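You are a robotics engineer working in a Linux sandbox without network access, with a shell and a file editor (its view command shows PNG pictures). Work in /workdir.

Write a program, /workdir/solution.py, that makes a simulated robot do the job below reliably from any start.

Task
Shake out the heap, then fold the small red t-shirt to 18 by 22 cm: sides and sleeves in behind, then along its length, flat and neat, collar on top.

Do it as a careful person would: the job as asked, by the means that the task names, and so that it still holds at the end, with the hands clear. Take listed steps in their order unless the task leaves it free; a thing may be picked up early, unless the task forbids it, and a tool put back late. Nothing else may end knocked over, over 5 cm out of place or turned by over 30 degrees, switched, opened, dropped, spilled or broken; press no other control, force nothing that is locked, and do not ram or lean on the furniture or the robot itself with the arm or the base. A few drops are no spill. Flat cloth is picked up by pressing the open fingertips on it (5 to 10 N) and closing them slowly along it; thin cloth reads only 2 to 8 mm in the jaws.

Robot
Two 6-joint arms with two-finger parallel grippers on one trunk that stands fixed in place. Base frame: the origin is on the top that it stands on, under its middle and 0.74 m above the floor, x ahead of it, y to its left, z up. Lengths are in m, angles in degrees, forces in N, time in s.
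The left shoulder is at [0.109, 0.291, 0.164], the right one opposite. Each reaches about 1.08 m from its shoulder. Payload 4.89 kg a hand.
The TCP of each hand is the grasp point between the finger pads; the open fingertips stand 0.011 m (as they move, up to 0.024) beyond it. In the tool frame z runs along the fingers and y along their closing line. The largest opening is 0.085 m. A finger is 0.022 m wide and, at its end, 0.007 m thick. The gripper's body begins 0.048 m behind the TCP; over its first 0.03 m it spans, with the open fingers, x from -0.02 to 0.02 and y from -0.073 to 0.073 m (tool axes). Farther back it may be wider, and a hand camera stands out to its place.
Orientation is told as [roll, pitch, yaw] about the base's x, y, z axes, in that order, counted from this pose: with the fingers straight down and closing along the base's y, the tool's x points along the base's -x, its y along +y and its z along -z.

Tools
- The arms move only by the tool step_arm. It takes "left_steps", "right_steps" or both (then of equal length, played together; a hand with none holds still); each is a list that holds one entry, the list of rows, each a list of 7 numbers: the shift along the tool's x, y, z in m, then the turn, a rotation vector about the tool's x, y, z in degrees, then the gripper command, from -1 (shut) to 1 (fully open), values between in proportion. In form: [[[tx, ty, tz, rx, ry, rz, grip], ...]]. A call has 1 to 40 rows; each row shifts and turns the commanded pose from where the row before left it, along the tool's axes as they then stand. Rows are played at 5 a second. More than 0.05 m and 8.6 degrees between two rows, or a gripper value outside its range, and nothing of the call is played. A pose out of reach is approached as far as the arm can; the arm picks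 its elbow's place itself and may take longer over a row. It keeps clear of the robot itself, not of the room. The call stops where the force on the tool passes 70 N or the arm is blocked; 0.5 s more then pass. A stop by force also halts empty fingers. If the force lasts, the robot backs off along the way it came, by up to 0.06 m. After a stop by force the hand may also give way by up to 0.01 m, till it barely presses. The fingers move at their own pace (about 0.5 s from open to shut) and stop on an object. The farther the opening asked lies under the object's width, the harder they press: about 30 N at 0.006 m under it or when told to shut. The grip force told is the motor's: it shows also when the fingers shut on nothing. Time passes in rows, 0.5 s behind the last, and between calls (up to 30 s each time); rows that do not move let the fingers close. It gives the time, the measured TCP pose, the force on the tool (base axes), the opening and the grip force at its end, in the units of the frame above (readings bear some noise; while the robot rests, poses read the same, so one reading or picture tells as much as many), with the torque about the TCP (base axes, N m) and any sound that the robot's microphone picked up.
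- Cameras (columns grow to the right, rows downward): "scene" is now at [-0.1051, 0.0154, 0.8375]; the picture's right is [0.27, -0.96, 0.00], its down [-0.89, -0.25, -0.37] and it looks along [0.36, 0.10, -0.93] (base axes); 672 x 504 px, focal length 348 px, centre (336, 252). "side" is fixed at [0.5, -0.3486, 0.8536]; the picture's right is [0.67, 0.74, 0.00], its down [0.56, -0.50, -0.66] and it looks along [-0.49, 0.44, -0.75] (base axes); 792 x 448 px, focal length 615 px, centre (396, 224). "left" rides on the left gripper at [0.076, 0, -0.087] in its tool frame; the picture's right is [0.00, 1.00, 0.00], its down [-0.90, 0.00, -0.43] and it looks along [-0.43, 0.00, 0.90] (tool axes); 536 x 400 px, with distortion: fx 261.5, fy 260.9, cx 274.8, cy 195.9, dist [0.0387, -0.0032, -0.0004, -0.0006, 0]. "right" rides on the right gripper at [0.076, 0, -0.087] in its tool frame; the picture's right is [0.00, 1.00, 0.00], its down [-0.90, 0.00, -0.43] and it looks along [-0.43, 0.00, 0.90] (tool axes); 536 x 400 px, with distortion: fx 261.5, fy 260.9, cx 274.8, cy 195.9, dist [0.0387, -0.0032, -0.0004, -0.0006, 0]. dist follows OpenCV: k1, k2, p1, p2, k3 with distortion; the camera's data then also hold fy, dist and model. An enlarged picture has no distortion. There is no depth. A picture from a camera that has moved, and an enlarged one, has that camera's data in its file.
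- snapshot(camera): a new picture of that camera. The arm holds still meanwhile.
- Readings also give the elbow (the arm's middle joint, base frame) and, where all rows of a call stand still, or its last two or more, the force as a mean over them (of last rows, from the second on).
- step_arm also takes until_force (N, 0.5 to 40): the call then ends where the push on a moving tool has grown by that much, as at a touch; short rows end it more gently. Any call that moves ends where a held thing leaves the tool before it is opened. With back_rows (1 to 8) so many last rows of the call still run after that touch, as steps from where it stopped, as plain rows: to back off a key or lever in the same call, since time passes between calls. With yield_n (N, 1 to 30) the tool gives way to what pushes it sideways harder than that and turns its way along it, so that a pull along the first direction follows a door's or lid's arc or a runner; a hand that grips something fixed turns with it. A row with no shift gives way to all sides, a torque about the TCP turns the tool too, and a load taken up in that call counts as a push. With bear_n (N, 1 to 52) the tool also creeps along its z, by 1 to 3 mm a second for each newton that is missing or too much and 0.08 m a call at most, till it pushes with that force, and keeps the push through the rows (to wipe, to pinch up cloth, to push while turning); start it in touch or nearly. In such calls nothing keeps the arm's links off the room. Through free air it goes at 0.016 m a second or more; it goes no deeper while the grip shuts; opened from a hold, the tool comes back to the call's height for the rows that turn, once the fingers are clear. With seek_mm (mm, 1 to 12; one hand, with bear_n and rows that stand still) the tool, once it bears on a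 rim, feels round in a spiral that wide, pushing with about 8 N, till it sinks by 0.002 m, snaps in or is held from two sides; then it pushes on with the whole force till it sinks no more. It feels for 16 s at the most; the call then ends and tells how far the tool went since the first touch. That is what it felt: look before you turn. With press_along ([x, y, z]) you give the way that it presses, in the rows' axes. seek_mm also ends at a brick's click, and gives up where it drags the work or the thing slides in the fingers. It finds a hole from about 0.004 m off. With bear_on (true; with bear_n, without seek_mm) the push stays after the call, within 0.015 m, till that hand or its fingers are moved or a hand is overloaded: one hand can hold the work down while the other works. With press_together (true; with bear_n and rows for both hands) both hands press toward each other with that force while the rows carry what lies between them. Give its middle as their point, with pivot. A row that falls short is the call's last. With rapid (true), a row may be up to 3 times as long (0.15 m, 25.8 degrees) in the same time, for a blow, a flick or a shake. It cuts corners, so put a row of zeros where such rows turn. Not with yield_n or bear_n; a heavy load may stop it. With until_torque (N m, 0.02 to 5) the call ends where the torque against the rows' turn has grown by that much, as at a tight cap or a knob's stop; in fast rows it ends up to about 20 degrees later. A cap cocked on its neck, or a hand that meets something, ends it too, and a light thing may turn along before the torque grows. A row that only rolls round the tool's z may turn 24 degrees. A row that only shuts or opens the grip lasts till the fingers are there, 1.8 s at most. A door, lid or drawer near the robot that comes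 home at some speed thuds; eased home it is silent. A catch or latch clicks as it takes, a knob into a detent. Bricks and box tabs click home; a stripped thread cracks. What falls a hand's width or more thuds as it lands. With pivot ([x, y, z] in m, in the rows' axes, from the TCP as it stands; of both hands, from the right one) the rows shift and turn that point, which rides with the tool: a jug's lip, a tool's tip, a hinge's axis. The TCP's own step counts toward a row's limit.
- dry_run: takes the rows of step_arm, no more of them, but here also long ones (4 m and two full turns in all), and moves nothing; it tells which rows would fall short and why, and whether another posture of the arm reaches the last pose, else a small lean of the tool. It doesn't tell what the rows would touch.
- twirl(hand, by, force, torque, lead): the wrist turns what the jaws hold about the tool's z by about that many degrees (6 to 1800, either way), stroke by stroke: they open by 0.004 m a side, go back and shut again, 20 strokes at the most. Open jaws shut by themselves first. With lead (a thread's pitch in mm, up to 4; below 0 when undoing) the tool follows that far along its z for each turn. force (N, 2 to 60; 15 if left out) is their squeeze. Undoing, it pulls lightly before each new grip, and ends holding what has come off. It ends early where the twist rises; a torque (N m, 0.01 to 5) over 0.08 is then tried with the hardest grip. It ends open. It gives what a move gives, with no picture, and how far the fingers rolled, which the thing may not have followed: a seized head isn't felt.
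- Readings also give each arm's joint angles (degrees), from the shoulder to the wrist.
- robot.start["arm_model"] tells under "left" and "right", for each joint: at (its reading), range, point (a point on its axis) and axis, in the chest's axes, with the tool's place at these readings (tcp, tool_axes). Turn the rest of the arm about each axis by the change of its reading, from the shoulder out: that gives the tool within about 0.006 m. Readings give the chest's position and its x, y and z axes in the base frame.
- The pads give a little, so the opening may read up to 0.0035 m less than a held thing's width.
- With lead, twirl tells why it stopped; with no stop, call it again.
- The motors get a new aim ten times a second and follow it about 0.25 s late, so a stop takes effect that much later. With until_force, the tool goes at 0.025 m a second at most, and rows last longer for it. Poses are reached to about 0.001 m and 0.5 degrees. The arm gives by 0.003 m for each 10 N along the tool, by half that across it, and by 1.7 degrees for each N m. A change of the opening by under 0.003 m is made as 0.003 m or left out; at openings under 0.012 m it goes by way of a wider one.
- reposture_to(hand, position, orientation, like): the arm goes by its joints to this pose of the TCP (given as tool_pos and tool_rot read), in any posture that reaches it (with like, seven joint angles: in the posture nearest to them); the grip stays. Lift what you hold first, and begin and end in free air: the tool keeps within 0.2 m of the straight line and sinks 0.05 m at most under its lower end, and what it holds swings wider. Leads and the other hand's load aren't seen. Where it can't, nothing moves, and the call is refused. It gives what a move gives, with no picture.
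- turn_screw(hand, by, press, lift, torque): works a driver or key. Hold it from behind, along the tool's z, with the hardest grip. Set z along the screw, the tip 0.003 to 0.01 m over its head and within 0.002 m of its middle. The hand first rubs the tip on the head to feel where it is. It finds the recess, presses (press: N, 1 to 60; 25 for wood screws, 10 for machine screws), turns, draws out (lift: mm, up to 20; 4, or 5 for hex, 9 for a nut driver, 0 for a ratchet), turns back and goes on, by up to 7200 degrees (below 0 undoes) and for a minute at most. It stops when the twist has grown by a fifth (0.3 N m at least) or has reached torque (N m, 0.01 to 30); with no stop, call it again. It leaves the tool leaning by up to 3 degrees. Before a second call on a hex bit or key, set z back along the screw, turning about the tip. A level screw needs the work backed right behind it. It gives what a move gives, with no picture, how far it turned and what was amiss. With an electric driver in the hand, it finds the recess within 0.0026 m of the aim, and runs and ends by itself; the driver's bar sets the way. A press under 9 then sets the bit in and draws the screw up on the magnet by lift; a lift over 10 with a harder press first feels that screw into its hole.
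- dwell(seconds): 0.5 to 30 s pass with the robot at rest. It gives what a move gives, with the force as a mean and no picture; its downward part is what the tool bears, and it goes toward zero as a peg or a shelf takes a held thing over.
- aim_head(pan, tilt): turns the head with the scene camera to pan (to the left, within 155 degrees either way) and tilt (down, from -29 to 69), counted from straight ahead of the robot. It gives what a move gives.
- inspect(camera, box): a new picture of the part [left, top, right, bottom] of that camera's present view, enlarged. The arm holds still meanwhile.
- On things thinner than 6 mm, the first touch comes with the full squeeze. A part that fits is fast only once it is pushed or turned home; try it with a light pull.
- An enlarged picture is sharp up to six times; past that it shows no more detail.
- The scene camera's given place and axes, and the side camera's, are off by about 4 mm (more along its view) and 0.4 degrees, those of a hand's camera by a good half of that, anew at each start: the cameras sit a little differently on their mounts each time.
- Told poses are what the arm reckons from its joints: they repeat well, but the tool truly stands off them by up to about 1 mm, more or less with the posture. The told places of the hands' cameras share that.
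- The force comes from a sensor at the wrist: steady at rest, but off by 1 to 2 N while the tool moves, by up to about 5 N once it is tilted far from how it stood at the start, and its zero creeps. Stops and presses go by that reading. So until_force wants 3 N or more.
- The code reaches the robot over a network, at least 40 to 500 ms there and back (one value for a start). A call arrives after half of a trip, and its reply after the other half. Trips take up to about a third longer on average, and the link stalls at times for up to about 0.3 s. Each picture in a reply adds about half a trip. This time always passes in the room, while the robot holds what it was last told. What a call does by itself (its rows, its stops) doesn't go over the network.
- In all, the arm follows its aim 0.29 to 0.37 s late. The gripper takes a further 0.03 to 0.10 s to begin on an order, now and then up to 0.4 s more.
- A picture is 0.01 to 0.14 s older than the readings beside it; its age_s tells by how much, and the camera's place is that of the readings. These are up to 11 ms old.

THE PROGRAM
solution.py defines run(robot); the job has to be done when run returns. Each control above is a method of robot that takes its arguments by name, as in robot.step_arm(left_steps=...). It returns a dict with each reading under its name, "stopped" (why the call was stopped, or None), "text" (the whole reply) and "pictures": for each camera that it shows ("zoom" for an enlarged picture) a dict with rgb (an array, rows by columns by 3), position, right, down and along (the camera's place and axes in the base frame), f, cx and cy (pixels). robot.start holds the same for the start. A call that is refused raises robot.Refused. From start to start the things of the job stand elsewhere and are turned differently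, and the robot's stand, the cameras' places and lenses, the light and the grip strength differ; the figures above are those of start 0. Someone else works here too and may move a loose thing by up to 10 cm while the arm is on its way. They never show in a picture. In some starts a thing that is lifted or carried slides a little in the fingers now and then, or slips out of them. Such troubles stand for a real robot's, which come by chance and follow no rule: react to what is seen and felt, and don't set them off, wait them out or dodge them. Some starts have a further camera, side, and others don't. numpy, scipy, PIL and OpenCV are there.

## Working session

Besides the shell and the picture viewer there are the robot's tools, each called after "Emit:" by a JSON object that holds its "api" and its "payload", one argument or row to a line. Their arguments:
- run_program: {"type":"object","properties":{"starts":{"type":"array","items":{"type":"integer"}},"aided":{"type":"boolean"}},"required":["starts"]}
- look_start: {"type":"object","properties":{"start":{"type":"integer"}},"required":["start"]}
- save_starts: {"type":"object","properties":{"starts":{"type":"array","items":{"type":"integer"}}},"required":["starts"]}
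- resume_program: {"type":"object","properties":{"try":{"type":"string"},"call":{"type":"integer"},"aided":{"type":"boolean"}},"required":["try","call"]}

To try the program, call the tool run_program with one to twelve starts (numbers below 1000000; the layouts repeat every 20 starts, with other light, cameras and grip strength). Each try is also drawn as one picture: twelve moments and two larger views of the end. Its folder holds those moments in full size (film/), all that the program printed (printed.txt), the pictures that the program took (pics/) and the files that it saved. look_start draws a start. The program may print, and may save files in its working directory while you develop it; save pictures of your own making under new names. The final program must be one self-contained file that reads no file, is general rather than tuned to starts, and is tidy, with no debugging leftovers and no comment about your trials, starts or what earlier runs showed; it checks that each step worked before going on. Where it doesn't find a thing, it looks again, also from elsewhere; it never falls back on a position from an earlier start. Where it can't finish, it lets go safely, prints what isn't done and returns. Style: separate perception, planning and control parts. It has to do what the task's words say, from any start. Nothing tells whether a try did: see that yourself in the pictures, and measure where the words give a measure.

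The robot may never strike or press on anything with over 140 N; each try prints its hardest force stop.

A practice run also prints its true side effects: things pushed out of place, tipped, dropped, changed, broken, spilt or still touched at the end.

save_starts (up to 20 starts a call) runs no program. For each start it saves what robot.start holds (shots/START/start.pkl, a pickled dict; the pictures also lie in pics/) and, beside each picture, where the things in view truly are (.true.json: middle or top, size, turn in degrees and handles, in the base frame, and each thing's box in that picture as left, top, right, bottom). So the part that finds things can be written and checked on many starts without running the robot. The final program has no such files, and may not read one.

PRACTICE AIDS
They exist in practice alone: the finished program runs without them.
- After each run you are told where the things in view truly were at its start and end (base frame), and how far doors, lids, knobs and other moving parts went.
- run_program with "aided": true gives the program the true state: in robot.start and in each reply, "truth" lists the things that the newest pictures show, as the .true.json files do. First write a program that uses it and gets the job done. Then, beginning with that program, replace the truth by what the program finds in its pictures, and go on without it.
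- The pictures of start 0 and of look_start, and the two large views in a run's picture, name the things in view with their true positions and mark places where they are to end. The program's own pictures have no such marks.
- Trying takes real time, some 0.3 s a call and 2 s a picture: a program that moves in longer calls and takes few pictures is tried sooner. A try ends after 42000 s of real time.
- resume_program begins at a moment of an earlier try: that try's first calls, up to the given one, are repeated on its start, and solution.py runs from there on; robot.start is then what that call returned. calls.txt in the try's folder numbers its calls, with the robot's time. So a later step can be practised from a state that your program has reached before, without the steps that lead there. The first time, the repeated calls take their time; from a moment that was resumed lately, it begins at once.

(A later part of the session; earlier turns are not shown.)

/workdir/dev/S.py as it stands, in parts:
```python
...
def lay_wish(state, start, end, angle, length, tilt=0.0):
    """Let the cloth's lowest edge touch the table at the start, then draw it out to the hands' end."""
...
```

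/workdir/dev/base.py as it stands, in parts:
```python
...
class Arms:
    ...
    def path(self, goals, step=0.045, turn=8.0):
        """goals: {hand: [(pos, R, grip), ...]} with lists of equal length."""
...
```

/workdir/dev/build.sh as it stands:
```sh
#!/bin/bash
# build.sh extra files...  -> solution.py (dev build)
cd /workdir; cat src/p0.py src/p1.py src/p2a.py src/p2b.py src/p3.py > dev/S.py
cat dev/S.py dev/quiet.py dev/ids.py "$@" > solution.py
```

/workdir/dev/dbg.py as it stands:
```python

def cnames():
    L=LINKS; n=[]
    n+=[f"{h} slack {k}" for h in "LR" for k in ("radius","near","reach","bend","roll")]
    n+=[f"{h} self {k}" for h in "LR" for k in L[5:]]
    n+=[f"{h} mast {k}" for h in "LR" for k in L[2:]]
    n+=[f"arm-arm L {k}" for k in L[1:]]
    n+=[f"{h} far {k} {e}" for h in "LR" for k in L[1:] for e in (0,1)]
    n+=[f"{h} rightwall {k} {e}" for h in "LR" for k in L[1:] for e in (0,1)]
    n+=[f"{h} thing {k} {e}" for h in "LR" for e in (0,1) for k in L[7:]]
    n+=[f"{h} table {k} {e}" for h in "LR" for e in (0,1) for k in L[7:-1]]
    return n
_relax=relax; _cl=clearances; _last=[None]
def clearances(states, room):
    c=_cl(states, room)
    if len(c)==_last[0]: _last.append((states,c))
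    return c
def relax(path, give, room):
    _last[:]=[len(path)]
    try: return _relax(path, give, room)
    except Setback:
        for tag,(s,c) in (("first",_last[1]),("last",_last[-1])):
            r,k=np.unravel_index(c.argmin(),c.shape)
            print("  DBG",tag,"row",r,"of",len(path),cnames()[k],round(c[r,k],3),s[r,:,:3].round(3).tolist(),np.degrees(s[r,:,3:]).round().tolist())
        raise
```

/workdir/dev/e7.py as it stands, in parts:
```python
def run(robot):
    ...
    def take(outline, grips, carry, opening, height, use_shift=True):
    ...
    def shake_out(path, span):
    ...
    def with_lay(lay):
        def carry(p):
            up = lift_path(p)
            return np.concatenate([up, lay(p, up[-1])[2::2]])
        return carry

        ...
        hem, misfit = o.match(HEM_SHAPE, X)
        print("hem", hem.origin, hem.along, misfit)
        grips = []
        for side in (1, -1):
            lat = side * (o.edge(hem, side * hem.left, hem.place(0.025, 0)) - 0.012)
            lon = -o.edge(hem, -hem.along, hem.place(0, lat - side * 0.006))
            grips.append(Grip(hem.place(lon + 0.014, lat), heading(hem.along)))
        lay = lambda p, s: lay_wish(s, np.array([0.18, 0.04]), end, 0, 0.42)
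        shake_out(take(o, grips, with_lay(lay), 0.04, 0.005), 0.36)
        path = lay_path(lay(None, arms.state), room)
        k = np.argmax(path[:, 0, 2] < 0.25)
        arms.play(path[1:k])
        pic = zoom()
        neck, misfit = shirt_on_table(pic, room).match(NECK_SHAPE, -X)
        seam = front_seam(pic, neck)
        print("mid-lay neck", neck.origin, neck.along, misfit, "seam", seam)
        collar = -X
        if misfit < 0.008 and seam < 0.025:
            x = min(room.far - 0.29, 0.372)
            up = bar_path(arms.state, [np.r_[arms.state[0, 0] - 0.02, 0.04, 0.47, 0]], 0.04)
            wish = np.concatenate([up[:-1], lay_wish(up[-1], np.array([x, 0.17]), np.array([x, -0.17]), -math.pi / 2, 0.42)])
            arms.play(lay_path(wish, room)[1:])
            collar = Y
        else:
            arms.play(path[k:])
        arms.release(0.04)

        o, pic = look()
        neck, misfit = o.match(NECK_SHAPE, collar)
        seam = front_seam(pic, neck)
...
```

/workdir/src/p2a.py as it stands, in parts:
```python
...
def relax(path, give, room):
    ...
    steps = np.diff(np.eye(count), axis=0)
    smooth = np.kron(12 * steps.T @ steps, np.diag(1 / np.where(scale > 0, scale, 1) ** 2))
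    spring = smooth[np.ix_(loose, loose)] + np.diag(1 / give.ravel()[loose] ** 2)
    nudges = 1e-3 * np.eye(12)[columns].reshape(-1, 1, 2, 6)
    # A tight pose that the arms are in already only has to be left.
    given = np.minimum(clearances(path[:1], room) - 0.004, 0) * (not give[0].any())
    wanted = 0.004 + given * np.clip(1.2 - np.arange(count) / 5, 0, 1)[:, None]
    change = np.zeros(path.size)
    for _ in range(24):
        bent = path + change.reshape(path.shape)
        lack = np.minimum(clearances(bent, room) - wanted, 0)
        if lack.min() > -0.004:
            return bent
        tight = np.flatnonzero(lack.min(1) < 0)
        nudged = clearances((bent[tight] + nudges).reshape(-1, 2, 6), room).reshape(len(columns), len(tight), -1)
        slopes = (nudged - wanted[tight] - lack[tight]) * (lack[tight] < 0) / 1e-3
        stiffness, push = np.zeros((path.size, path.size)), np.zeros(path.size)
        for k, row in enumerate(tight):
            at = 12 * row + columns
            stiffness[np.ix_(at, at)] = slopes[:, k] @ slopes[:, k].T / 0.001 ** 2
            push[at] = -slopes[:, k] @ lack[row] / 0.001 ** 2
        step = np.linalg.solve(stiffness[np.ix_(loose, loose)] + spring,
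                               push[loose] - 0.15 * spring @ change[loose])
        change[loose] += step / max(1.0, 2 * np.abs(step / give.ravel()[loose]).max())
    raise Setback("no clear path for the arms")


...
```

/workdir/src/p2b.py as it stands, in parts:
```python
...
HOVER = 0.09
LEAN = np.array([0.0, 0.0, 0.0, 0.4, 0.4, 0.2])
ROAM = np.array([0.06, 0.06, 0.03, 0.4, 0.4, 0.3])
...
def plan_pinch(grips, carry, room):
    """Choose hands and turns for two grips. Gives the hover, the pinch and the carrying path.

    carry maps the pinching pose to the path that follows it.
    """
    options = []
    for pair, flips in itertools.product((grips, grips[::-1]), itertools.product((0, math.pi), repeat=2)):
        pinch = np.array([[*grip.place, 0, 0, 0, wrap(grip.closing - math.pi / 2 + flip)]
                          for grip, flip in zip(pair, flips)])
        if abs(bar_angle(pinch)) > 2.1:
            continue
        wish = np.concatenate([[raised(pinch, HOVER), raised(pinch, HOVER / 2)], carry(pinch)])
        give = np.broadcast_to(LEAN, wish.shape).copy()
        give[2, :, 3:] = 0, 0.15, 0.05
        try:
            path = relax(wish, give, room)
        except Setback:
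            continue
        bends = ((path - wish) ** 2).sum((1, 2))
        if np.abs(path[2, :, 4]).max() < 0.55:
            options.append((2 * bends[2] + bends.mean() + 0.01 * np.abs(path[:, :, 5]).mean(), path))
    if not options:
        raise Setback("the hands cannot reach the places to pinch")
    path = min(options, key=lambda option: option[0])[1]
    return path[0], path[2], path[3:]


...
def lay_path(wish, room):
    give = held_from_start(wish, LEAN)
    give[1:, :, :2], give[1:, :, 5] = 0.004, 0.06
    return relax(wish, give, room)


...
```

```bash
cd /workdir; python3 - <<'E'
s=open('/workdir/dev/e7.py').read()
s=s.replace('''        shake_out(take(o, grips, with_lay(lay), 0.04, 0.005), 0.36)
''','''        x = min(room.far - 0.29, 0.372)
        turned = lambda p, s: lay_wish(s, np.array([x, 0.17]), np.array([x, -0.17]), -math.pi / 2, 0.42)
        shake_out(take(o, grips, with_lay(turned), 0.04, 0.005), 0.36)
''').replace('''            x = min(room.far - 0.29, 0.372)
''','').replace("lay_wish(up[-1], np.array([x, 0.17]), np.array([x, -0.17]), -math.pi / 2, 0.42)]","turned(None, up[-1])]")
open('/workdir/dev/e7.py','w').write(s)
E
dev/build.sh dev/tap.py dev/dbg.py dev/e7.py; cd /tmp; for F in 0 1; do mkdir -p m$F; (cd m$F; rm -f log.txt; FACE=$F python3 /workdir/dev/mock1.py 0 1 2 3 4 5 6 7 8 9 10 11 > out.txt ) & done; wait;  for F in 0 1; do grep tight m$F/out.txt | cut -c1-150; grep  "SETBACK" m$F/log.txt | cut -c1-150; grep -c final m$F/log.txt; done;  grep -B5 "SETBACK" m?/log.txt | grep "DBG\|SETB" | cut -c1-220; cd /workdir; dev/build.sh dev/tap.py dev/e7.py; tail -1 /tmp/m0/out.txt
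```

```text
!! tight [ 0.095  0.005  0.523 -0.492] {'left': array([ 0.418, -0.107,  0.046]), 'right': array([ 0.279, -0.112,  0.045])}
!! tight [ 0.052  0.006  0.595 -0.491] {'left': array([ 0.393, -0.114,  0.037]), 'right': array([ 0.246, -0.118,  0.036])}
SETBACK no clear path for the arms
11
!! tight [ 0.095  0.011  0.525 -0.492] {'left': array([ 0.418, -0.107,  0.046]), 'right': array([ 0.279, -0.112,  0.045])}
!! tight [ 0.042  0.005  0.595 -0.507] {'left': array([ 0.394, -0.114,  0.037]), 'right': array([ 0.246, -0.118,  0.036])}
!! tight [ 0.055  0.008  0.563 -0.499] {'left': array([ 0.388, -0.111,  0.042]), 'right': array([ 0.243, -0.12 ,  0.041])}
12
m0/log.txt-  DBG first row 20 of 38 R slack roll -0.133 [[0.478, 0.18, 0.46], [0.198, 0.18, 0.46]] [[0.0, 0.0, 0.0], [0.0, 0.0, -175.0]]
m0/log.txt-  DBG last row 20 of 38 R slack roll -0.044 [[0.481, 0.18, 0.46], [0.197, 0.176, 0.46]] [[-1.0, 18.0, 1.0], [-29.0, -38.0, -139.0]]
m0/log.txt:SETBACK no clear path for the arms
== mock 11 clock 152.4
```

```bash
cd /workdir; python3 - <<'E'
s=open('/workdir/src/p2b.py').read()
s=s.replace("LEAN = np.array([0.0, 0.0, 0.0, 0.4, 0.4, 0.2])","LEAN = np.array([0.0, 0.0, 0.0, 0.4, 0.4, 0.06])").replace("give[1:, :, :2], give[1:, :, 5] = 0.004, 0.06","give[1:, :, :2] = 0.004")
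open('/workdir/src/p2b.py','w').write(s)
E
dev/build.sh dev/tap.py dev/dbg.py dev/e7.py; cd /tmp; for F in 0 1; do mkdir -p m$F; (cd m$F; rm -f log.txt; FACE=$F python3 /workdir/dev/mock1.py 0 1 2 3 4 5 6 7 8 9 10 11 > out.txt ) & done; wait;  for F in 0 1; do grep tight m$F/out.txt | cut -c1-150; grep  "SETBACK" m$F/log.txt | cut -c1-150; grep -c final m$F/log.txt; done;  grep -B5 "SETBACK" m?/log.txt | grep "DBG\|SETB" | cut -c1-220; cd /workdir; dev/build.sh dev/tap.py dev/e7.py; grep "^pinch\|^fold line" /tmp/m0/log.txt | head -24 | cut -c1-200
```

```text
!! tight [ 0.053  0.008  0.585 -0.493] {'left': array([ 0.393, -0.114,  0.038]), 'right': array([ 0.246, -0.118,  0.035])}
SETBACK no clear path for the arms
11
!! tight [ 0.051  0.004  0.586 -0.495] {'left': array([ 0.393, -0.116,  0.037]), 'right': array([ 0.246, -0.12 ,  0.035])}
!! tight [ 0.181  0.011  0.506 -0.463] {'left': array([0.375, 0.27 , 0.043]), 'right': array([0.227, 0.266, 0.045])}
!! tight [ 0.054  0.007  0.565 -0.499] {'left': array([ 0.388, -0.112,  0.041]), 'right': array([ 0.243, -0.12 ,  0.041])}
12
m0/log.txt-  DBG first row 20 of 38 R slack roll -0.139 [[0.478, 0.18, 0.46], [0.198, 0.18, 0.46]] [[0.0, 0.0, 0.0], [0.0, 0.0, -179.0]]
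m0/log.txt-  DBG last row 20 of 38 R slack roll -0.05 [[0.481, 0.18, 0.46], [0.197, 0.176, 0.46]] [[-1.0, 19.0, 1.0], [-26.0, -39.0, -143.0]]
m0/log.txt:SETBACK no clear path for the arms
pinch [[0.1299, 0.1571], [0.2439, -0.0298]] [[0.0, 0.0, -60.0], [0.0, 0.0, 88.0]]
pinch [[0.2231, 0.1727], [0.2289, -0.1063]] [[0.0, 0.0, 91.0], [0.0, 2.0, 91.0]]
pinch [[0.2462, 0.112], [0.4262, 0.1158]] [[0.0, -0.0, 1.0], [0.0, 0.0, 1.0]]
pinch [[0.115, 0.1714], [0.1608, -0.1225]] [[0.0, -2.0, 89.0], [0.0, 4.0, 89.0]]
fold line [ 0.2159 -0.1397] [ 1.    -0.024] end [[0.3167, 0.1665, 0.014], [0.2567, -0.1249, 0.014]] [[40.0, -0.0, 89.0], [40.0, 0.0, 89.0]]
pinch [[0.5135, 0.1614], [0.4469, -0.1295]] [[0.0, -0.0, 89.0], [0.0, 0.0, 89.0]]
fold line [ 0.3958 -0.144 ] [-1.     0.024] end [[0.313, 0.1663, 0.014], [0.3655, -0.1275, 0.014]] [[-48.0, -8.0, 88.0], [-40.0, 0.0, 89.0]]
pinch [[0.2443, 0.269], [0.3886, 0.2652]] [[0.0, 6.0, -1.0], [0.0, -6.0, 179.0]]
fold line [0.311  0.0731] [-0.024 -1.   ] end [[0.2364, -0.0994, 0.022], [0.3807, -0.1026, 0.022]] [[31.0, -13.0, -2.0], [-19.0, -4.0, 178.0]]
pinch [[0.1884, 0.1481], [0.2961, -0.0326]] [[0.0, 0.0, 87.0], [0.0, 0.0, -58.0]]
pinch [[0.2644, 0.1813], [0.2692, -0.0982]] [[0.0, 0.0, 91.0], [0.0, 0.0, 91.0]]
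pinch [[0.2517, 0.1157], [0.4617, 0.1188]] [[0.0, -0.0, 1.0], [0.0, 0.0, 1.0]]
pinch [[0.1435, 0.1614], [0.2062, -0.1312]] [[0.0, 0.0, -89.0], [0.0, -4.0, -89.0]]
fold line [ 0.2567 -0.1463] [1.    0.016] end [[0.3401, 0.1646, 0.014], [0.2868, -0.1299, 0.014]] [[-40.0, 0.0, -89.0], [-40.0, -0.0, -89.0]]
pinch [[0.542, 0.166], [0.4928, -0.127]] [[0.0, 0.0, -89.0], [0.0, 0.0, -89.0]]
fold line [ 0.4367 -0.1434] [-1.    -0.016] end [[0.3366, 0.1627, 0.014], [0.3951, -0.1285, 0.014]] [[40.0, 0.0, -89.0], [40.0, 0.0, -89.0]]
pinch [[0.2661, 0.2532], [0.4113, 0.2593]] [[0.0, 0.0, 1.0], [0.0, 6.0, 1.0]]
fold line [0.3433 0.0701] [ 0.016 -1.   ] end [[0.2715, -0.0878, 0.022], [0.4169, -0.0893, 0.022]] [[11.0, 0.0, 1.0], [-9.0, 11.0, 1.0]]
pinch [[0.1758, 0.1556], [0.2882, -0.0268]] [[0.0, 0.0, -56.0], [0.0, 0.0, 91.0]]
pinch [[0.2657, 0.1817], [0.2605, -0.0988]] [[0.0, -0.0, 89.0], [0.0, 3.0, 89.0]]
pinch [[0.2199, 0.1116], [0.4596, 0.1232]] [[0.0, 0.0, 3.0], [0.0, 0.0, 3.0]]
pinch [[0.142, 0.1628], [0.2005, -0.1287]] [[0.0, 0.0, -89.0], [0.0, -1.0, -89.0]]
fold line [ 0.2567 -0.1445] [1.    0.019] end [[0.3457, 0.1666, 0.014], [0.2982, -0.1268, 0.014]] [[-20.0, 0.0, -89.0], [-20.0, -1.0, -89.0]]
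pinch [[0.5451, 0.1685], [0.492, -0.1247]] [[0.0, 0.0, -89.0], [0.0, 0.0, -89.0]]
```

```bash
cd /tmp; grep -n "variant\|SETBACK" m0/log.txt | cut -c1-40 | grep -B1 SETB; awk '/variant 6/,/variant 7/' m0/log.txt | grep "DBG\|^pinch\|^hem" | cut -c1-220
```

```text
2184:variant 8 (0.12, 30, (0.024, 60), (
2282:SETBACK no clear path for the arms
pinch [[0.1369, 0.1481], [0.2448, -0.0305]] [[0.0, 0.0, 85.0], [0.0, 0.0, -58.0]]
hem [0.21363949 0.08335587] [ 0.99484361 -0.10142085] 0.0022688252054366845
  DBG first row 25 of 34 R slack roll -0.14 [[0.474, 0.157, 0.437], [0.194, 0.157, 0.437]] [[0.0, 0.0, 0.0], [0.0, 0.0, -180.0]]
  DBG last row 25 of 34 R slack roll -0.037 [[0.474, 0.157, 0.437], [0.194, 0.157, 0.437]] [[-65.0, 42.0, -0.0], [-34.0, -71.0, -145.0]]
pinch [[0.2425, 0.2215], [0.2133, -0.056]] [[0.0, 0.0, 84.0], [0.0, 0.0, 84.0]]
  DBG first row 21 of 38 R slack roll -0.239 [[0.4, 0.17, 0.52], [0.4, -0.07, 0.52]] [[0.0, 0.0, -90.0], [0.0, 0.0, -270.0]]
  DBG last row 21 of 38 R slack roll -0.116 [[0.4, 0.17, 0.52], [0.4, -0.07, 0.52]] [[-1.0, 0.0, -90.0], [14.0, -65.0, -264.0]]
  DBG first row 21 of 38 L slack roll -0.155 [[0.4, 0.17, 0.52], [0.4, -0.07, 0.52]] [[0.0, 0.0, -270.0], [0.0, 0.0, -90.0]]
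  DBG last row 20 of 38 R far wrist 2 0 -0.011 [[0.384, 0.173, 0.492], [0.407, -0.066, 0.492]] [[-20.0, -100.0, -272.0], [-29.0, 97.0, -85.0]]
  DBG first row 21 of 38 R slack roll -0.239 [[0.4, 0.17, 0.52], [0.4, -0.07, 0.52]] [[0.0, 0.0, -270.0], [0.0, 0.0, -270.0]]
  DBG last row 21 of 38 R slack roll -0.116 [[0.4, 0.17, 0.52], [0.4, -0.07, 0.52]] [[-22.0, -66.0, -267.0], [14.0, -66.0, -264.0]]
  DBG first row 37 of 38 R slack roll -0.147 [[0.419, 0.21, 0.03], [0.179, 0.21, 0.03]] [[0.0, 0.0, -0.0], [0.0, 0.0, -180.0]]
  DBG last row 37 of 38 R slack roll -0.064 [[0.419, 0.21, 0.03], [0.179, 0.21, 0.03]] [[-58.0, 37.0, 1.0], [11.0, -54.0, -154.0]]
  DBG first row 37 of 38 R slack roll -0.147 [[0.419, 0.21, 0.03], [0.179, 0.21, 0.03]] [[0.0, 0.0, -180.0], [0.0, 0.0, -180.0]]
  DBG last row 37 of 38 R slack roll -0.065 [[0.419, 0.21, 0.03], [0.179, 0.21, 0.03]] [[-4.0, -25.0, -173.0], [-20.0, -45.0, -151.0]]
pinch [[0.1981, 0.1034], [0.4378, 0.1169]] [[0.0, 0.0, 3.0], [0.0, 0.0, 3.0]]
  DBG first row 33 of 34 L self hand -0.105 [[0.178, 0.24, 0.012], [0.42, 0.24, 0.012]] [[-20.0, -0.0, -0.0], [-20.0, -0.0, -0.0]]
  DBG last row 33 of 34 L self camera -0.047 [[0.193, 0.252, 0.012], [0.42, 0.24, 0.012]] [[-21.0, -1.0, -38.0], [-20.0, -0.0, -0.0]]
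hem [ 0.31378801 -0.13787928] [-0.02511849  0.99968448] 0.002189134808365872 neck [0.30268798 0.28976504] [-0.02531936  0.99967941] 0.0005914879823364098 seam 0.0 area 0.1319895
pinch [[0.1075, 0.1662], [0.1721, -0.1254]] [[0.0, 2.0, -89.0], [0.0, -4.0, -89.0]]
pinch [[0.5061, 0.1748], [0.4537, -0.1186]] [[0.0, 0.0, 91.0], [0.0, 0.0, -89.0]]
  DBG first row 0 of 24 R slack roll -0.123 [[0.23, 0.269, 0.09], [0.376, 0.273, 0.09]] [[0.0, 0.0, 1.0], [0.0, 0.0, -179.0]]
  DBG last row 2 of 24 R slack roll -0.057 [[0.23, 0.269, 0.0], [0.376, 0.273, 0.0]] [[0.0, 4.0, 2.0], [0.0, -29.0, -146.0]]
  DBG first row 19 of 24 arm-arm L wrist 2 -0.071 [[0.239, -0.069, 0.105], [0.385, -0.065, 0.105]] [[-49.0, 0.0, -179.0], [49.0, 0.0, 1.0]]
  DBG last row 2 of 24 arm-arm L camera -0.021 [[0.23, 0.269, 0.0], [0.376, 0.273, 0.0]] [[0.0, -6.0, -174.0], [0.0, 5.0, -31.0]]
  DBG first row 0 of 24 R slack roll -0.123 [[0.23, 0.269, 0.09], [0.376, 0.273, 0.09]] [[0.0, 0.0, -179.0], [0.0, 0.0, -179.0]]
  DBG last row 2 of 24 R slack roll -0.064 [[0.23, 0.269, 0.0], [0.376, 0.273, 0.0]] [[0.0, -4.0, -172.0], [0.0, -8.0, -146.0]]
  DBG first row 0 of 24 R slack roll -0.14 [[0.376, 0.273, 0.09], [0.23, 0.269, 0.09]] [[0.0, 0.0, 1.0], [0.0, 0.0, -179.0]]
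  DBG last row 2 of 24 R slack roll -0.085 [[0.376, 0.273, 0.0], [0.23, 0.269, 0.0]] [[0.0, 3.0, -7.0], [0.0, 4.0, -146.0]]
  DBG first row 0 of 24 R slack roll -0.14 [[0.376, 0.273, 0.09], [0.23, 0.269, 0.09]] [[0.0, 0.0, -179.0], [0.0, 0.0, -179.0]]
  DBG last row 2 of 24 R slack roll -0.078 [[0.376, 0.273, 0.0], [0.23, 0.269, 0.0]] [[0.0, -18.0, -169.0], [0.0, -14.0, -146.0]]
pinch [[0.3759, 0.2732], [0.2302, 0.2693]] [[0.0, 17.0, 1.0], [0.0, 1.0, 2.0]]
```

```bash
cd /workdir; python3 - <<'E'
s=open('/workdir/src/p2b.py').read()
s=s.replace('''        if np.abs(path[2, :, 4]).max() < 0.55:''','''        if np.abs(path[2, :, 4]).max() < 0.55 and np.abs(path - wish)[:, :, 5].max() < 0.25:''')
open('/workdir/src/p2b.py','w').write(s)
E
dev/build.sh dev/tap.py dev/dbg.py dev/e7.py; cd /tmp; for F in 0 1; do mkdir -p m$F; (cd m$F; rm -f log.txt; FACE=$F python3 /workdir/dev/mock1.py 0 1 2 3 4 5 6 7 8 9 10 11 > out.txt ) & done; wait;  for F in 0 1; do grep  "SETBACK" m$F/log.txt | cut -c1-150; grep -c final m$F/log.txt; done;  awk '/variant 8/,/variant 9/' m0/log.txt | grep "DBG\|^pinch\|^hem" | cut -c1-220 | head -14; cd /workdir; dev/build.sh dev/tap.py dev/e7.py
```

```text
SETBACK the hands cannot reach the places to pinch
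11
SETBACK the hands cannot reach the places to pinch
11
pinch [[0.1291, 0.1489], [0.2402, -0.0364]] [[0.0, 0.0, -63.0], [0.0, 0.0, 86.0]]
hem [0.19242684 0.04720062] [ 0.99816199 -0.06060238] 0.0020875117825376447
  DBG first row 25 of 34 R slack roll -0.14 [[0.478, 0.157, 0.437], [0.198, 0.157, 0.437]] [[0.0, 0.0, -180.0], [0.0, 0.0, -180.0]]
  DBG last row 25 of 34 R slack roll -0.041 [[0.478, 0.157, 0.437], [0.198, 0.157, 0.437]] [[-5.0, -19.0, -176.0], [-47.0, -55.0, -146.0]]
  DBG first row 31 of 34 R rightwall elbow 0 -0.062 [[0.478, -0.117, 0.158], [0.198, -0.117, 0.158]] [[0.0, 0.0, -180.0], [0.0, 0.0, 0.0]]
  DBG last row 8 of 34 R rightwall elbow 0 -0.0 [[0.272, 0.187, 0.195], [0.26, -0.092, 0.195]] [[-0.0, 0.0, -92.0], [5.0, 6.0, 88.0]]
  DBG first row 31 of 34 R rightwall elbow 0 -0.062 [[0.478, -0.117, 0.158], [0.198, -0.117, 0.158]] [[0.0, 0.0, 0.0], [0.0, 0.0, 0.0]]
  DBG last row 8 of 34 R rightwall elbow 0 -0.0 [[0.272, 0.187, 0.195], [0.26, -0.092, 0.195]] [[0.0, 0.0, 88.0], [5.0, 6.0, 88.0]]
```

```bash
cd /workdir; python3 - <<'E'
s=open('/workdir/src/p2a.py').read()
s=s.replace("for _ in range(24):","for pull_back in [0.15] * 8 + [0.0] * 16:").replace("push[loose] - 0.15 * spring","push[loose] - pull_back * spring")
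open('/workdir/src/p2a.py','w').write(s)
E
dev/build.sh dev/tap.py dev/dbg.py dev/e7.py; cd /tmp; for F in 0 1; do mkdir -p m$F; (cd m$F; rm -f log.txt; FACE=$F python3 /workdir/dev/mock1.py 0 1 2 3 4 5 6 7 8 9 10 11 > out.txt ) & done; wait;  for F in 0 1; do grep  "SETBACK" m$F/log.txt | cut -c1-150; grep -c final m$F/log.txt; done;  awk '/variant 8/,/variant 9/' m0/log.txt | grep "DBG\|^pinch\|^hem" | cut -c1-220 | head -8; cd /workdir; dev/build.sh dev/tap.py dev/e7.py
```

```text
12
12
pinch [[0.1291, 0.1489], [0.2402, -0.0364]] [[0.0, 0.0, -63.0], [0.0, 0.0, 86.0]]
hem [0.1920511  0.04890672] [ 0.99761715 -0.06899286] 0.002094480522098419
  DBG first row 25 of 34 R slack roll -0.14 [[0.477, 0.157, 0.437], [0.199, 0.157, 0.437]] [[0.0, 0.0, -180.0], [0.0, 0.0, -180.0]]
  DBG last row 25 of 34 R slack roll -0.024 [[0.477, 0.157, 0.437], [0.199, 0.157, 0.437]] [[7.0, -20.0, -171.0], [-45.0, -96.0, -157.0]]
pinch [[0.2152, 0.187], [0.1964, -0.0913]] [[0.0, 0.0, 86.0], [0.0, 3.0, 86.0]]
  DBG first row 29 of 38 L slack roll -0.144 [[0.183, -0.176, 0.411], [0.423, -0.176, 0.411]] [[0.0, 0.0, 180.0], [0.0, 0.0, -0.0]]
  DBG last row 29 of 38 L slack roll -0.055 [[0.183, -0.176, 0.411], [0.423, -0.176, 0.411]] [[24.0, -75.0, 171.0], [27.0, 33.0, -1.0]]
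  DBG first row 29 of 38 L slack roll -0.144 [[0.183, -0.176, 0.411], [0.423, -0.176, 0.411]] [[0.0, 0.0, 180.0], [0.0, 0.0, 180.0]]
```

```bash
cd /workdir; grep -c "def cnames" solution.py; python3 -m py_compile solution.py
```

```text
0
```

Emit:
{"api": "run_program", "payload": {
  "starts": [0,1,2,3,4,5,6,7,8,9,10,11],
  "aided": true
}}

```text
start 0: the program ran to its end; ended at 116 s after 50 calls; force stops 0; side effects: none; picture: runs/009_start0/film.png
truly, at the start (base frame, m): small red t-shirt middle [0.188, 0.07, 0.032], its own corners (two of the hem, then the upper outer ends) [[0.109, 0.066, 0.001], [0.181, 0.075, 0.001], [0.237, -0.028, 0.001], [0.133, 0.147, 0.001]], the middle of its top edge [0.272, 0.048, 0.005], 20% lying open; welcome sign middle [0.567, -0.114, 0.025], turned -90.0 degrees
truly, at the end (base frame, m): small red t-shirt middle [0.3, 0.07, 0.008], its own corners (two of the hem, then the upper outer ends) [[0.497, -0.011, 0.009], [0.361, -0.172, 0.002], [0.079, -0.032, 0.01], [0.387, 0.26, 0.019]], the middle of its top edge [0.171, 0.217, 0.002], 79% lying open; ironing basket middle [0.41, -0.398, 0.045], turned -1.0 degrees; welcome sign middle [0.567, -0.114, 0.025], turned -90.0 degrees

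start 1: the program ran to its end; ended at 179 s after 78 calls; force stops 0; side effects: none; picture: runs/009_start1/film.png
truly, at the start (base frame, m): small red t-shirt middle [0.232, 0.052, 0.032], its own corners (two of the hem, then the upper outer ends) [[0.311, 0.056, 0.001], [0.239, 0.047, 0.001], [0.183, 0.15, 0.001], [0.287, -0.025, 0.001]], the middle of its top edge [0.148, 0.074, 0.005], 20% lying open; welcome sign middle [0.617, -0.114, 0.025], turned -90.0 degrees; ironing basket middle [0.472, -0.413, 0.045], turned 2.0 degrees
truly, at the end (base frame, m): small red t-shirt middle [0.366, 0.076, 0.011], its own corners (two of the hem, then the upper outer ends) [[0.389, -0.1, 0.002], [0.241, -0.061, 0.002], [0.365, 0.067, 0.009], [0.529, 0.148, 0.009]], the middle of its top edge [0.348, 0.208, 0.007], 56% lying open; ironing basket middle [0.472, -0.413, 0.045], turned 2.0 degrees; welcome sign middle [0.617, -0.114, 0.025], turned -90.0 degrees

start 2: the program ran to its end; ended at 176 s after 72 calls; force stops 0; side effects: wj tee is still touched; picture: runs/009_start2/film.png
truly, at the start (base frame, m): small red t-shirt middle [0.238, 0.07, 0.032], its own corners (two of the hem, then the upper outer ends) [[0.159, 0.066, 0.001], [0.231, 0.075, 0.001], [0.287, -0.028, 0.001], [0.183, 0.147, 0.001]], the middle of its top edge [0.322, 0.048, 0.005], 20% lying open; welcome sign middle [0.617, -0.114, 0.025], turned -90.0 degrees
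truly, at the end (base frame, m): small red t-shirt middle [0.334, 0.068, 0.016], its own corners (two of the hem, then the upper outer ends) [[0.454, 0.034, 0.003], [0.455, -0.03, 0.015], [0.196, 0.081, 0.038], [0.37, 0.08, 0.056]], the middle of its top edge [0.231, 0.243, 0.013], 51% lying open; welcome sign middle [0.617, -0.114, 0.025], turned -90.0 degrees; ironing basket middle [0.455, -0.41, 0.045], turned 0.0 degrees

start 3: the program ran to its end; ended at 154 s after 64 calls; force stops 0; side effects: none; picture: runs/009_start3/film.png
truly, at the start (base frame, m): small red t-shirt middle [0.232, 0.052, 0.032], its own corners (two of the hem, then the upper outer ends) [[0.311, 0.056, 0.001], [0.239, 0.047, 0.001], [0.183, 0.15, 0.001], [0.287, -0.025, 0.001]], the middle of its top edge [0.148, 0.074, 0.005], 20% lying open; welcome sign middle [0.617, -0.114, 0.025], turned -90.0 degrees
truly, at the end (base frame, m): small red t-shirt middle [0.395, 0.111, 0.01], its own corners (two of the hem, then the upper outer ends) [[0.531, -0.076, 0.002], [0.351, -0.078, 0.014], [0.4, 0.164, 0.012], [0.572, 0.195, 0.015]], the middle of its top edge [0.36, 0.179, 0.006], 61% lying open; ironing basket middle [0.517, -0.411, 0.045], turned 0.0 degrees; welcome sign middle [0.617, -0.114, 0.025], turned -90.0 degrees

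start 4: the program ran to its end; ended at 186 s after 91 calls; force stops 0; side effects: none; picture: runs/009_start4/film.png
truly, at the start (base frame, m): small red t-shirt middle [0.238, 0.07, 0.032], its own corners (two of the hem, then the upper outer ends) [[0.159, 0.066, 0.001], [0.231, 0.075, 0.001], [0.287, -0.028, 0.001], [0.183, 0.147, 0.001]], the middle of its top edge [0.322, 0.048, 0.005], 20% lying open; welcome sign middle [0.617, -0.114, 0.025], turned -90.0 degrees; ironing basket middle [0.507, -0.414, 0.045], turned -1.0 degrees
truly, at the end (base frame, m): small red t-shirt middle [0.393, 0.018, 0.013], its own corners (two of the hem, then the upper outer ends) [[0.55, -0.01, 0.015], [0.434, -0.106, 0.011], [0.393, 0.036, 0.008], [0.385, 0.11, 0.013]], the middle of its top edge [0.46, -0.068, 0.017], 31% lying open; ironing basket middle [0.507, -0.414, 0.045], turned -1.0 degrees; welcome sign middle [0.617, -0.114, 0.025], turned -90.0 degrees

start 5: the program ran to its end; ended at 89 s after 36 calls; force stops 0; side effects: none; picture: runs/009_start5/film.png
truly, at the start (base frame, m): small red t-shirt middle [0.232, 0.052, 0.032], its own corners (two of the hem, then the upper outer ends) [[0.311, 0.056, 0.001], [0.239, 0.047, 0.001], [0.183, 0.15, 0.001], [0.287, -0.025, 0.001]], the middle of its top edge [0.148, 0.074, 0.005], 20% lying open; welcome sign middle [0.617, -0.114, 0.025], turned -90.0 degrees
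truly, at the end (base frame, m): small red t-shirt middle [0.378, -0.04, 0.008], its own corners (two of the hem, then the upper outer ends) [[0.216, -0.193, 0.031], [0.504, -0.215, 0.018], [0.577, 0.03, 0.007], [0.212, 0.017, 0.018]], the middle of its top edge [0.385, 0.144, 0.002], 72% lying open; ironing basket middle [0.517, -0.411, 0.045], turned 0.0 degrees; welcome sign middle [0.617, -0.114, 0.025], turned -90.0 degrees

start 6: the program ran to its end; ended at 201 s after 78 calls; force stops 0; side effects: none; picture: runs/009_start6/film.png
truly, at the start (base frame, m): small red t-shirt middle [0.182, 0.052, 0.032], its own corners (two of the hem, then the upper outer ends) [[0.261, 0.056, 0.001], [0.189, 0.047, 0.001], [0.133, 0.15, 0.001], [0.237, -0.025, 0.001]], the middle of its top edge [0.098, 0.074, 0.005], 20% lying open; welcome sign middle [0.567, -0.114, 0.025], turned -90.0 degrees; ironing basket middle [0.472, -0.401, 0.045], turned 1.0 degrees
truly, at the end (base frame, m): small red t-shirt middle [0.362, 0.034, 0.01], its own corners (two of the hem, then the upper outer ends) [[0.2, -0.029, 0.001], [0.352, -0.129, 0.002], [0.432, 0.063, 0.007], [0.411, 0.04, 0.026]], the middle of its top edge [0.443, 0.226, 0.004], 53% lying open; ironing basket middle [0.472, -0.401, 0.045], turned 1.0 degrees; welcome sign middle [0.567, -0.114, 0.025], turned -90.0 degrees

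start 7: the program ran to its end; ended at 198 s after 91 calls; force stops 0; side effects: none; picture: runs/009_start7/film.png
truly, at the start (base frame, m): small red t-shirt middle [0.238, 0.07, 0.032], its own corners (two of the hem, then the upper outer ends) [[0.159, 0.066, 0.001], [0.231, 0.075, 0.001], [0.287, -0.028, 0.001], [0.183, 0.147, 0.001]], the middle of its top edge [0.322, 0.048, 0.005], 20% lying open; welcome sign middle [0.617, -0.114, 0.025], turned -90.0 degrees
truly, at the end (base frame, m): small red t-shirt middle [0.371, -0.007, 0.014], its own corners (two of the hem, then the upper outer ends) [[0.524, -0.037, 0.009], [0.384, -0.128, 0.014], [0.329, 0.039, 0.017], [0.403, 0.018, 0.015]], the middle of its top edge [0.386, -0.069, 0.011], 30% lying open; ironing basket middle [0.524, -0.415, 0.045], turned -1.0 degrees; welcome sign middle [0.617, -0.114, 0.025], turned -90.0 degrees

start 8: the program ran to its end; ended at 145 s after 58 calls; force stops 0; side effects: wj tee is still touched; picture: runs/009_start8/film.png
truly, at the start (base frame, m): small red t-shirt middle [0.188, 0.07, 0.032], its own corners (two of the hem, then the upper outer ends) [[0.109, 0.066, 0.001], [0.181, 0.075, 0.001], [0.237, -0.028, 0.001], [0.133, 0.147, 0.001]], the middle of its top edge [0.272, 0.048, 0.005], 20% lying open; welcome sign middle [0.567, -0.114, 0.025], turned -90.0 degrees
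truly, at the end (base frame, m): small red t-shirt middle [0.289, 0.081, 0.011], its own corners (two of the hem, then the upper outer ends) [[0.489, -0.085, 0.009], [0.189, -0.171, 0.003], [0.175, 0.133, 0.001], [0.439, 0.246, 0.013]], the middle of its top edge [0.212, 0.23, 0.001], 78% lying open; welcome sign middle [0.567, -0.114, 0.025], turned -90.0 degrees; ironing basket middle [0.467, -0.411, 0.045], turned 0.0 degrees

start 9: the program ran to its end; ended at 82 s after 36 calls; force stops 0; side effects: none; picture: runs/009_start9/film.png
truly, at the start (base frame, m): small red t-shirt middle [0.232, 0.052, 0.032], its own corners (two of the hem, then the upper outer ends) [[0.311, 0.056, 0.001], [0.239, 0.047, 0.001], [0.183, 0.15, 0.001], [0.287, -0.025, 0.001]], the middle of its top edge [0.148, 0.074, 0.005], 20% lying open; welcome sign middle [0.617, -0.114, 0.025], turned -90.0 degrees
truly, at the end (base frame, m): small red t-shirt middle [0.38, -0.046, 0.007], its own corners (two of the hem, then the upper outer ends) [[0.236, -0.113, 0.015], [0.545, -0.143, 0.014], [0.576, 0.017, 0.007], [0.19, 0.031, 0.029]], the middle of its top edge [0.373, 0.135, 0.009], 73% lying open; ironing basket middle [0.517, -0.411, 0.045], turned 0.0 degrees; welcome sign middle [0.617, -0.114, 0.025], turned -90.0 degrees

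start 10: the program ran to its end; ended at 161 s after 63 calls; force stops 0; side effects: none; picture: runs/009_start10/film.png
truly, at the start (base frame, m): small red t-shirt middle [0.288, 0.07, 0.032], its own corners (two of the hem, then the upper outer ends) [[0.209, 0.065, 0.001], [0.281, 0.074, 0.001], [0.337, -0.028, 0.001], [0.233, 0.147, 0.001]], the middle of its top edge [0.372, 0.048, 0.005], 20% lying open; welcome sign middle [0.667, -0.114, 0.025], turned -90.0 degrees; ironing basket middle [0.567, -0.411, 0.045], turned 0.0 degrees
truly, at the end (base frame, m): small red t-shirt middle [0.383, 0.095, 0.008], its own corners (two of the hem, then the upper outer ends) [[0.462, 0.057, 0.002], [0.512, -0.061, 0.013], [0.264, 0.149, 0.022], [0.458, 0.248, 0.009]], the middle of its top edge [0.238, 0.223, 0.002], 67% lying open; welcome sign middle [0.667, -0.114, 0.025], turned -90.0 degrees

start 11: the program ran to its end; ended at 165 s after 78 calls; force stops 0; side effects: none; picture: runs/009_start11/film.png
truly, at the start (base frame, m): small red t-shirt middle [0.232, 0.052, 0.032], its own corners (two of the hem, then the upper outer ends) [[0.311, 0.056, 0.001], [0.239, 0.047, 0.001], [0.183, 0.15, 0.001], [0.287, -0.025, 0.001]], the middle of its top edge [0.148, 0.074, 0.005], 20% lying open; welcome sign middle [0.617, -0.114, 0.025], turned -90.0 degrees; ironing basket middle [0.512, -0.404, 0.045], turned -1.0 degrees
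truly, at the end (base frame, m): small red t-shirt middle [0.385, 0.03, 0.011], its own corners (two of the hem, then the upper outer ends) [[0.227, 0.012, 0.001], [0.347, -0.128, 0.002], [0.471, 0.08, 0.001], [0.416, -0.017, 0.012]], the middle of its top edge [0.494, 0.199, 0.02], 48% lying open; ironing basket middle [0.512, -0.404, 0.045], turned -1.0 degrees; welcome sign middle [0.617, -0.114, 0.025], turned -90.0 degrees
```

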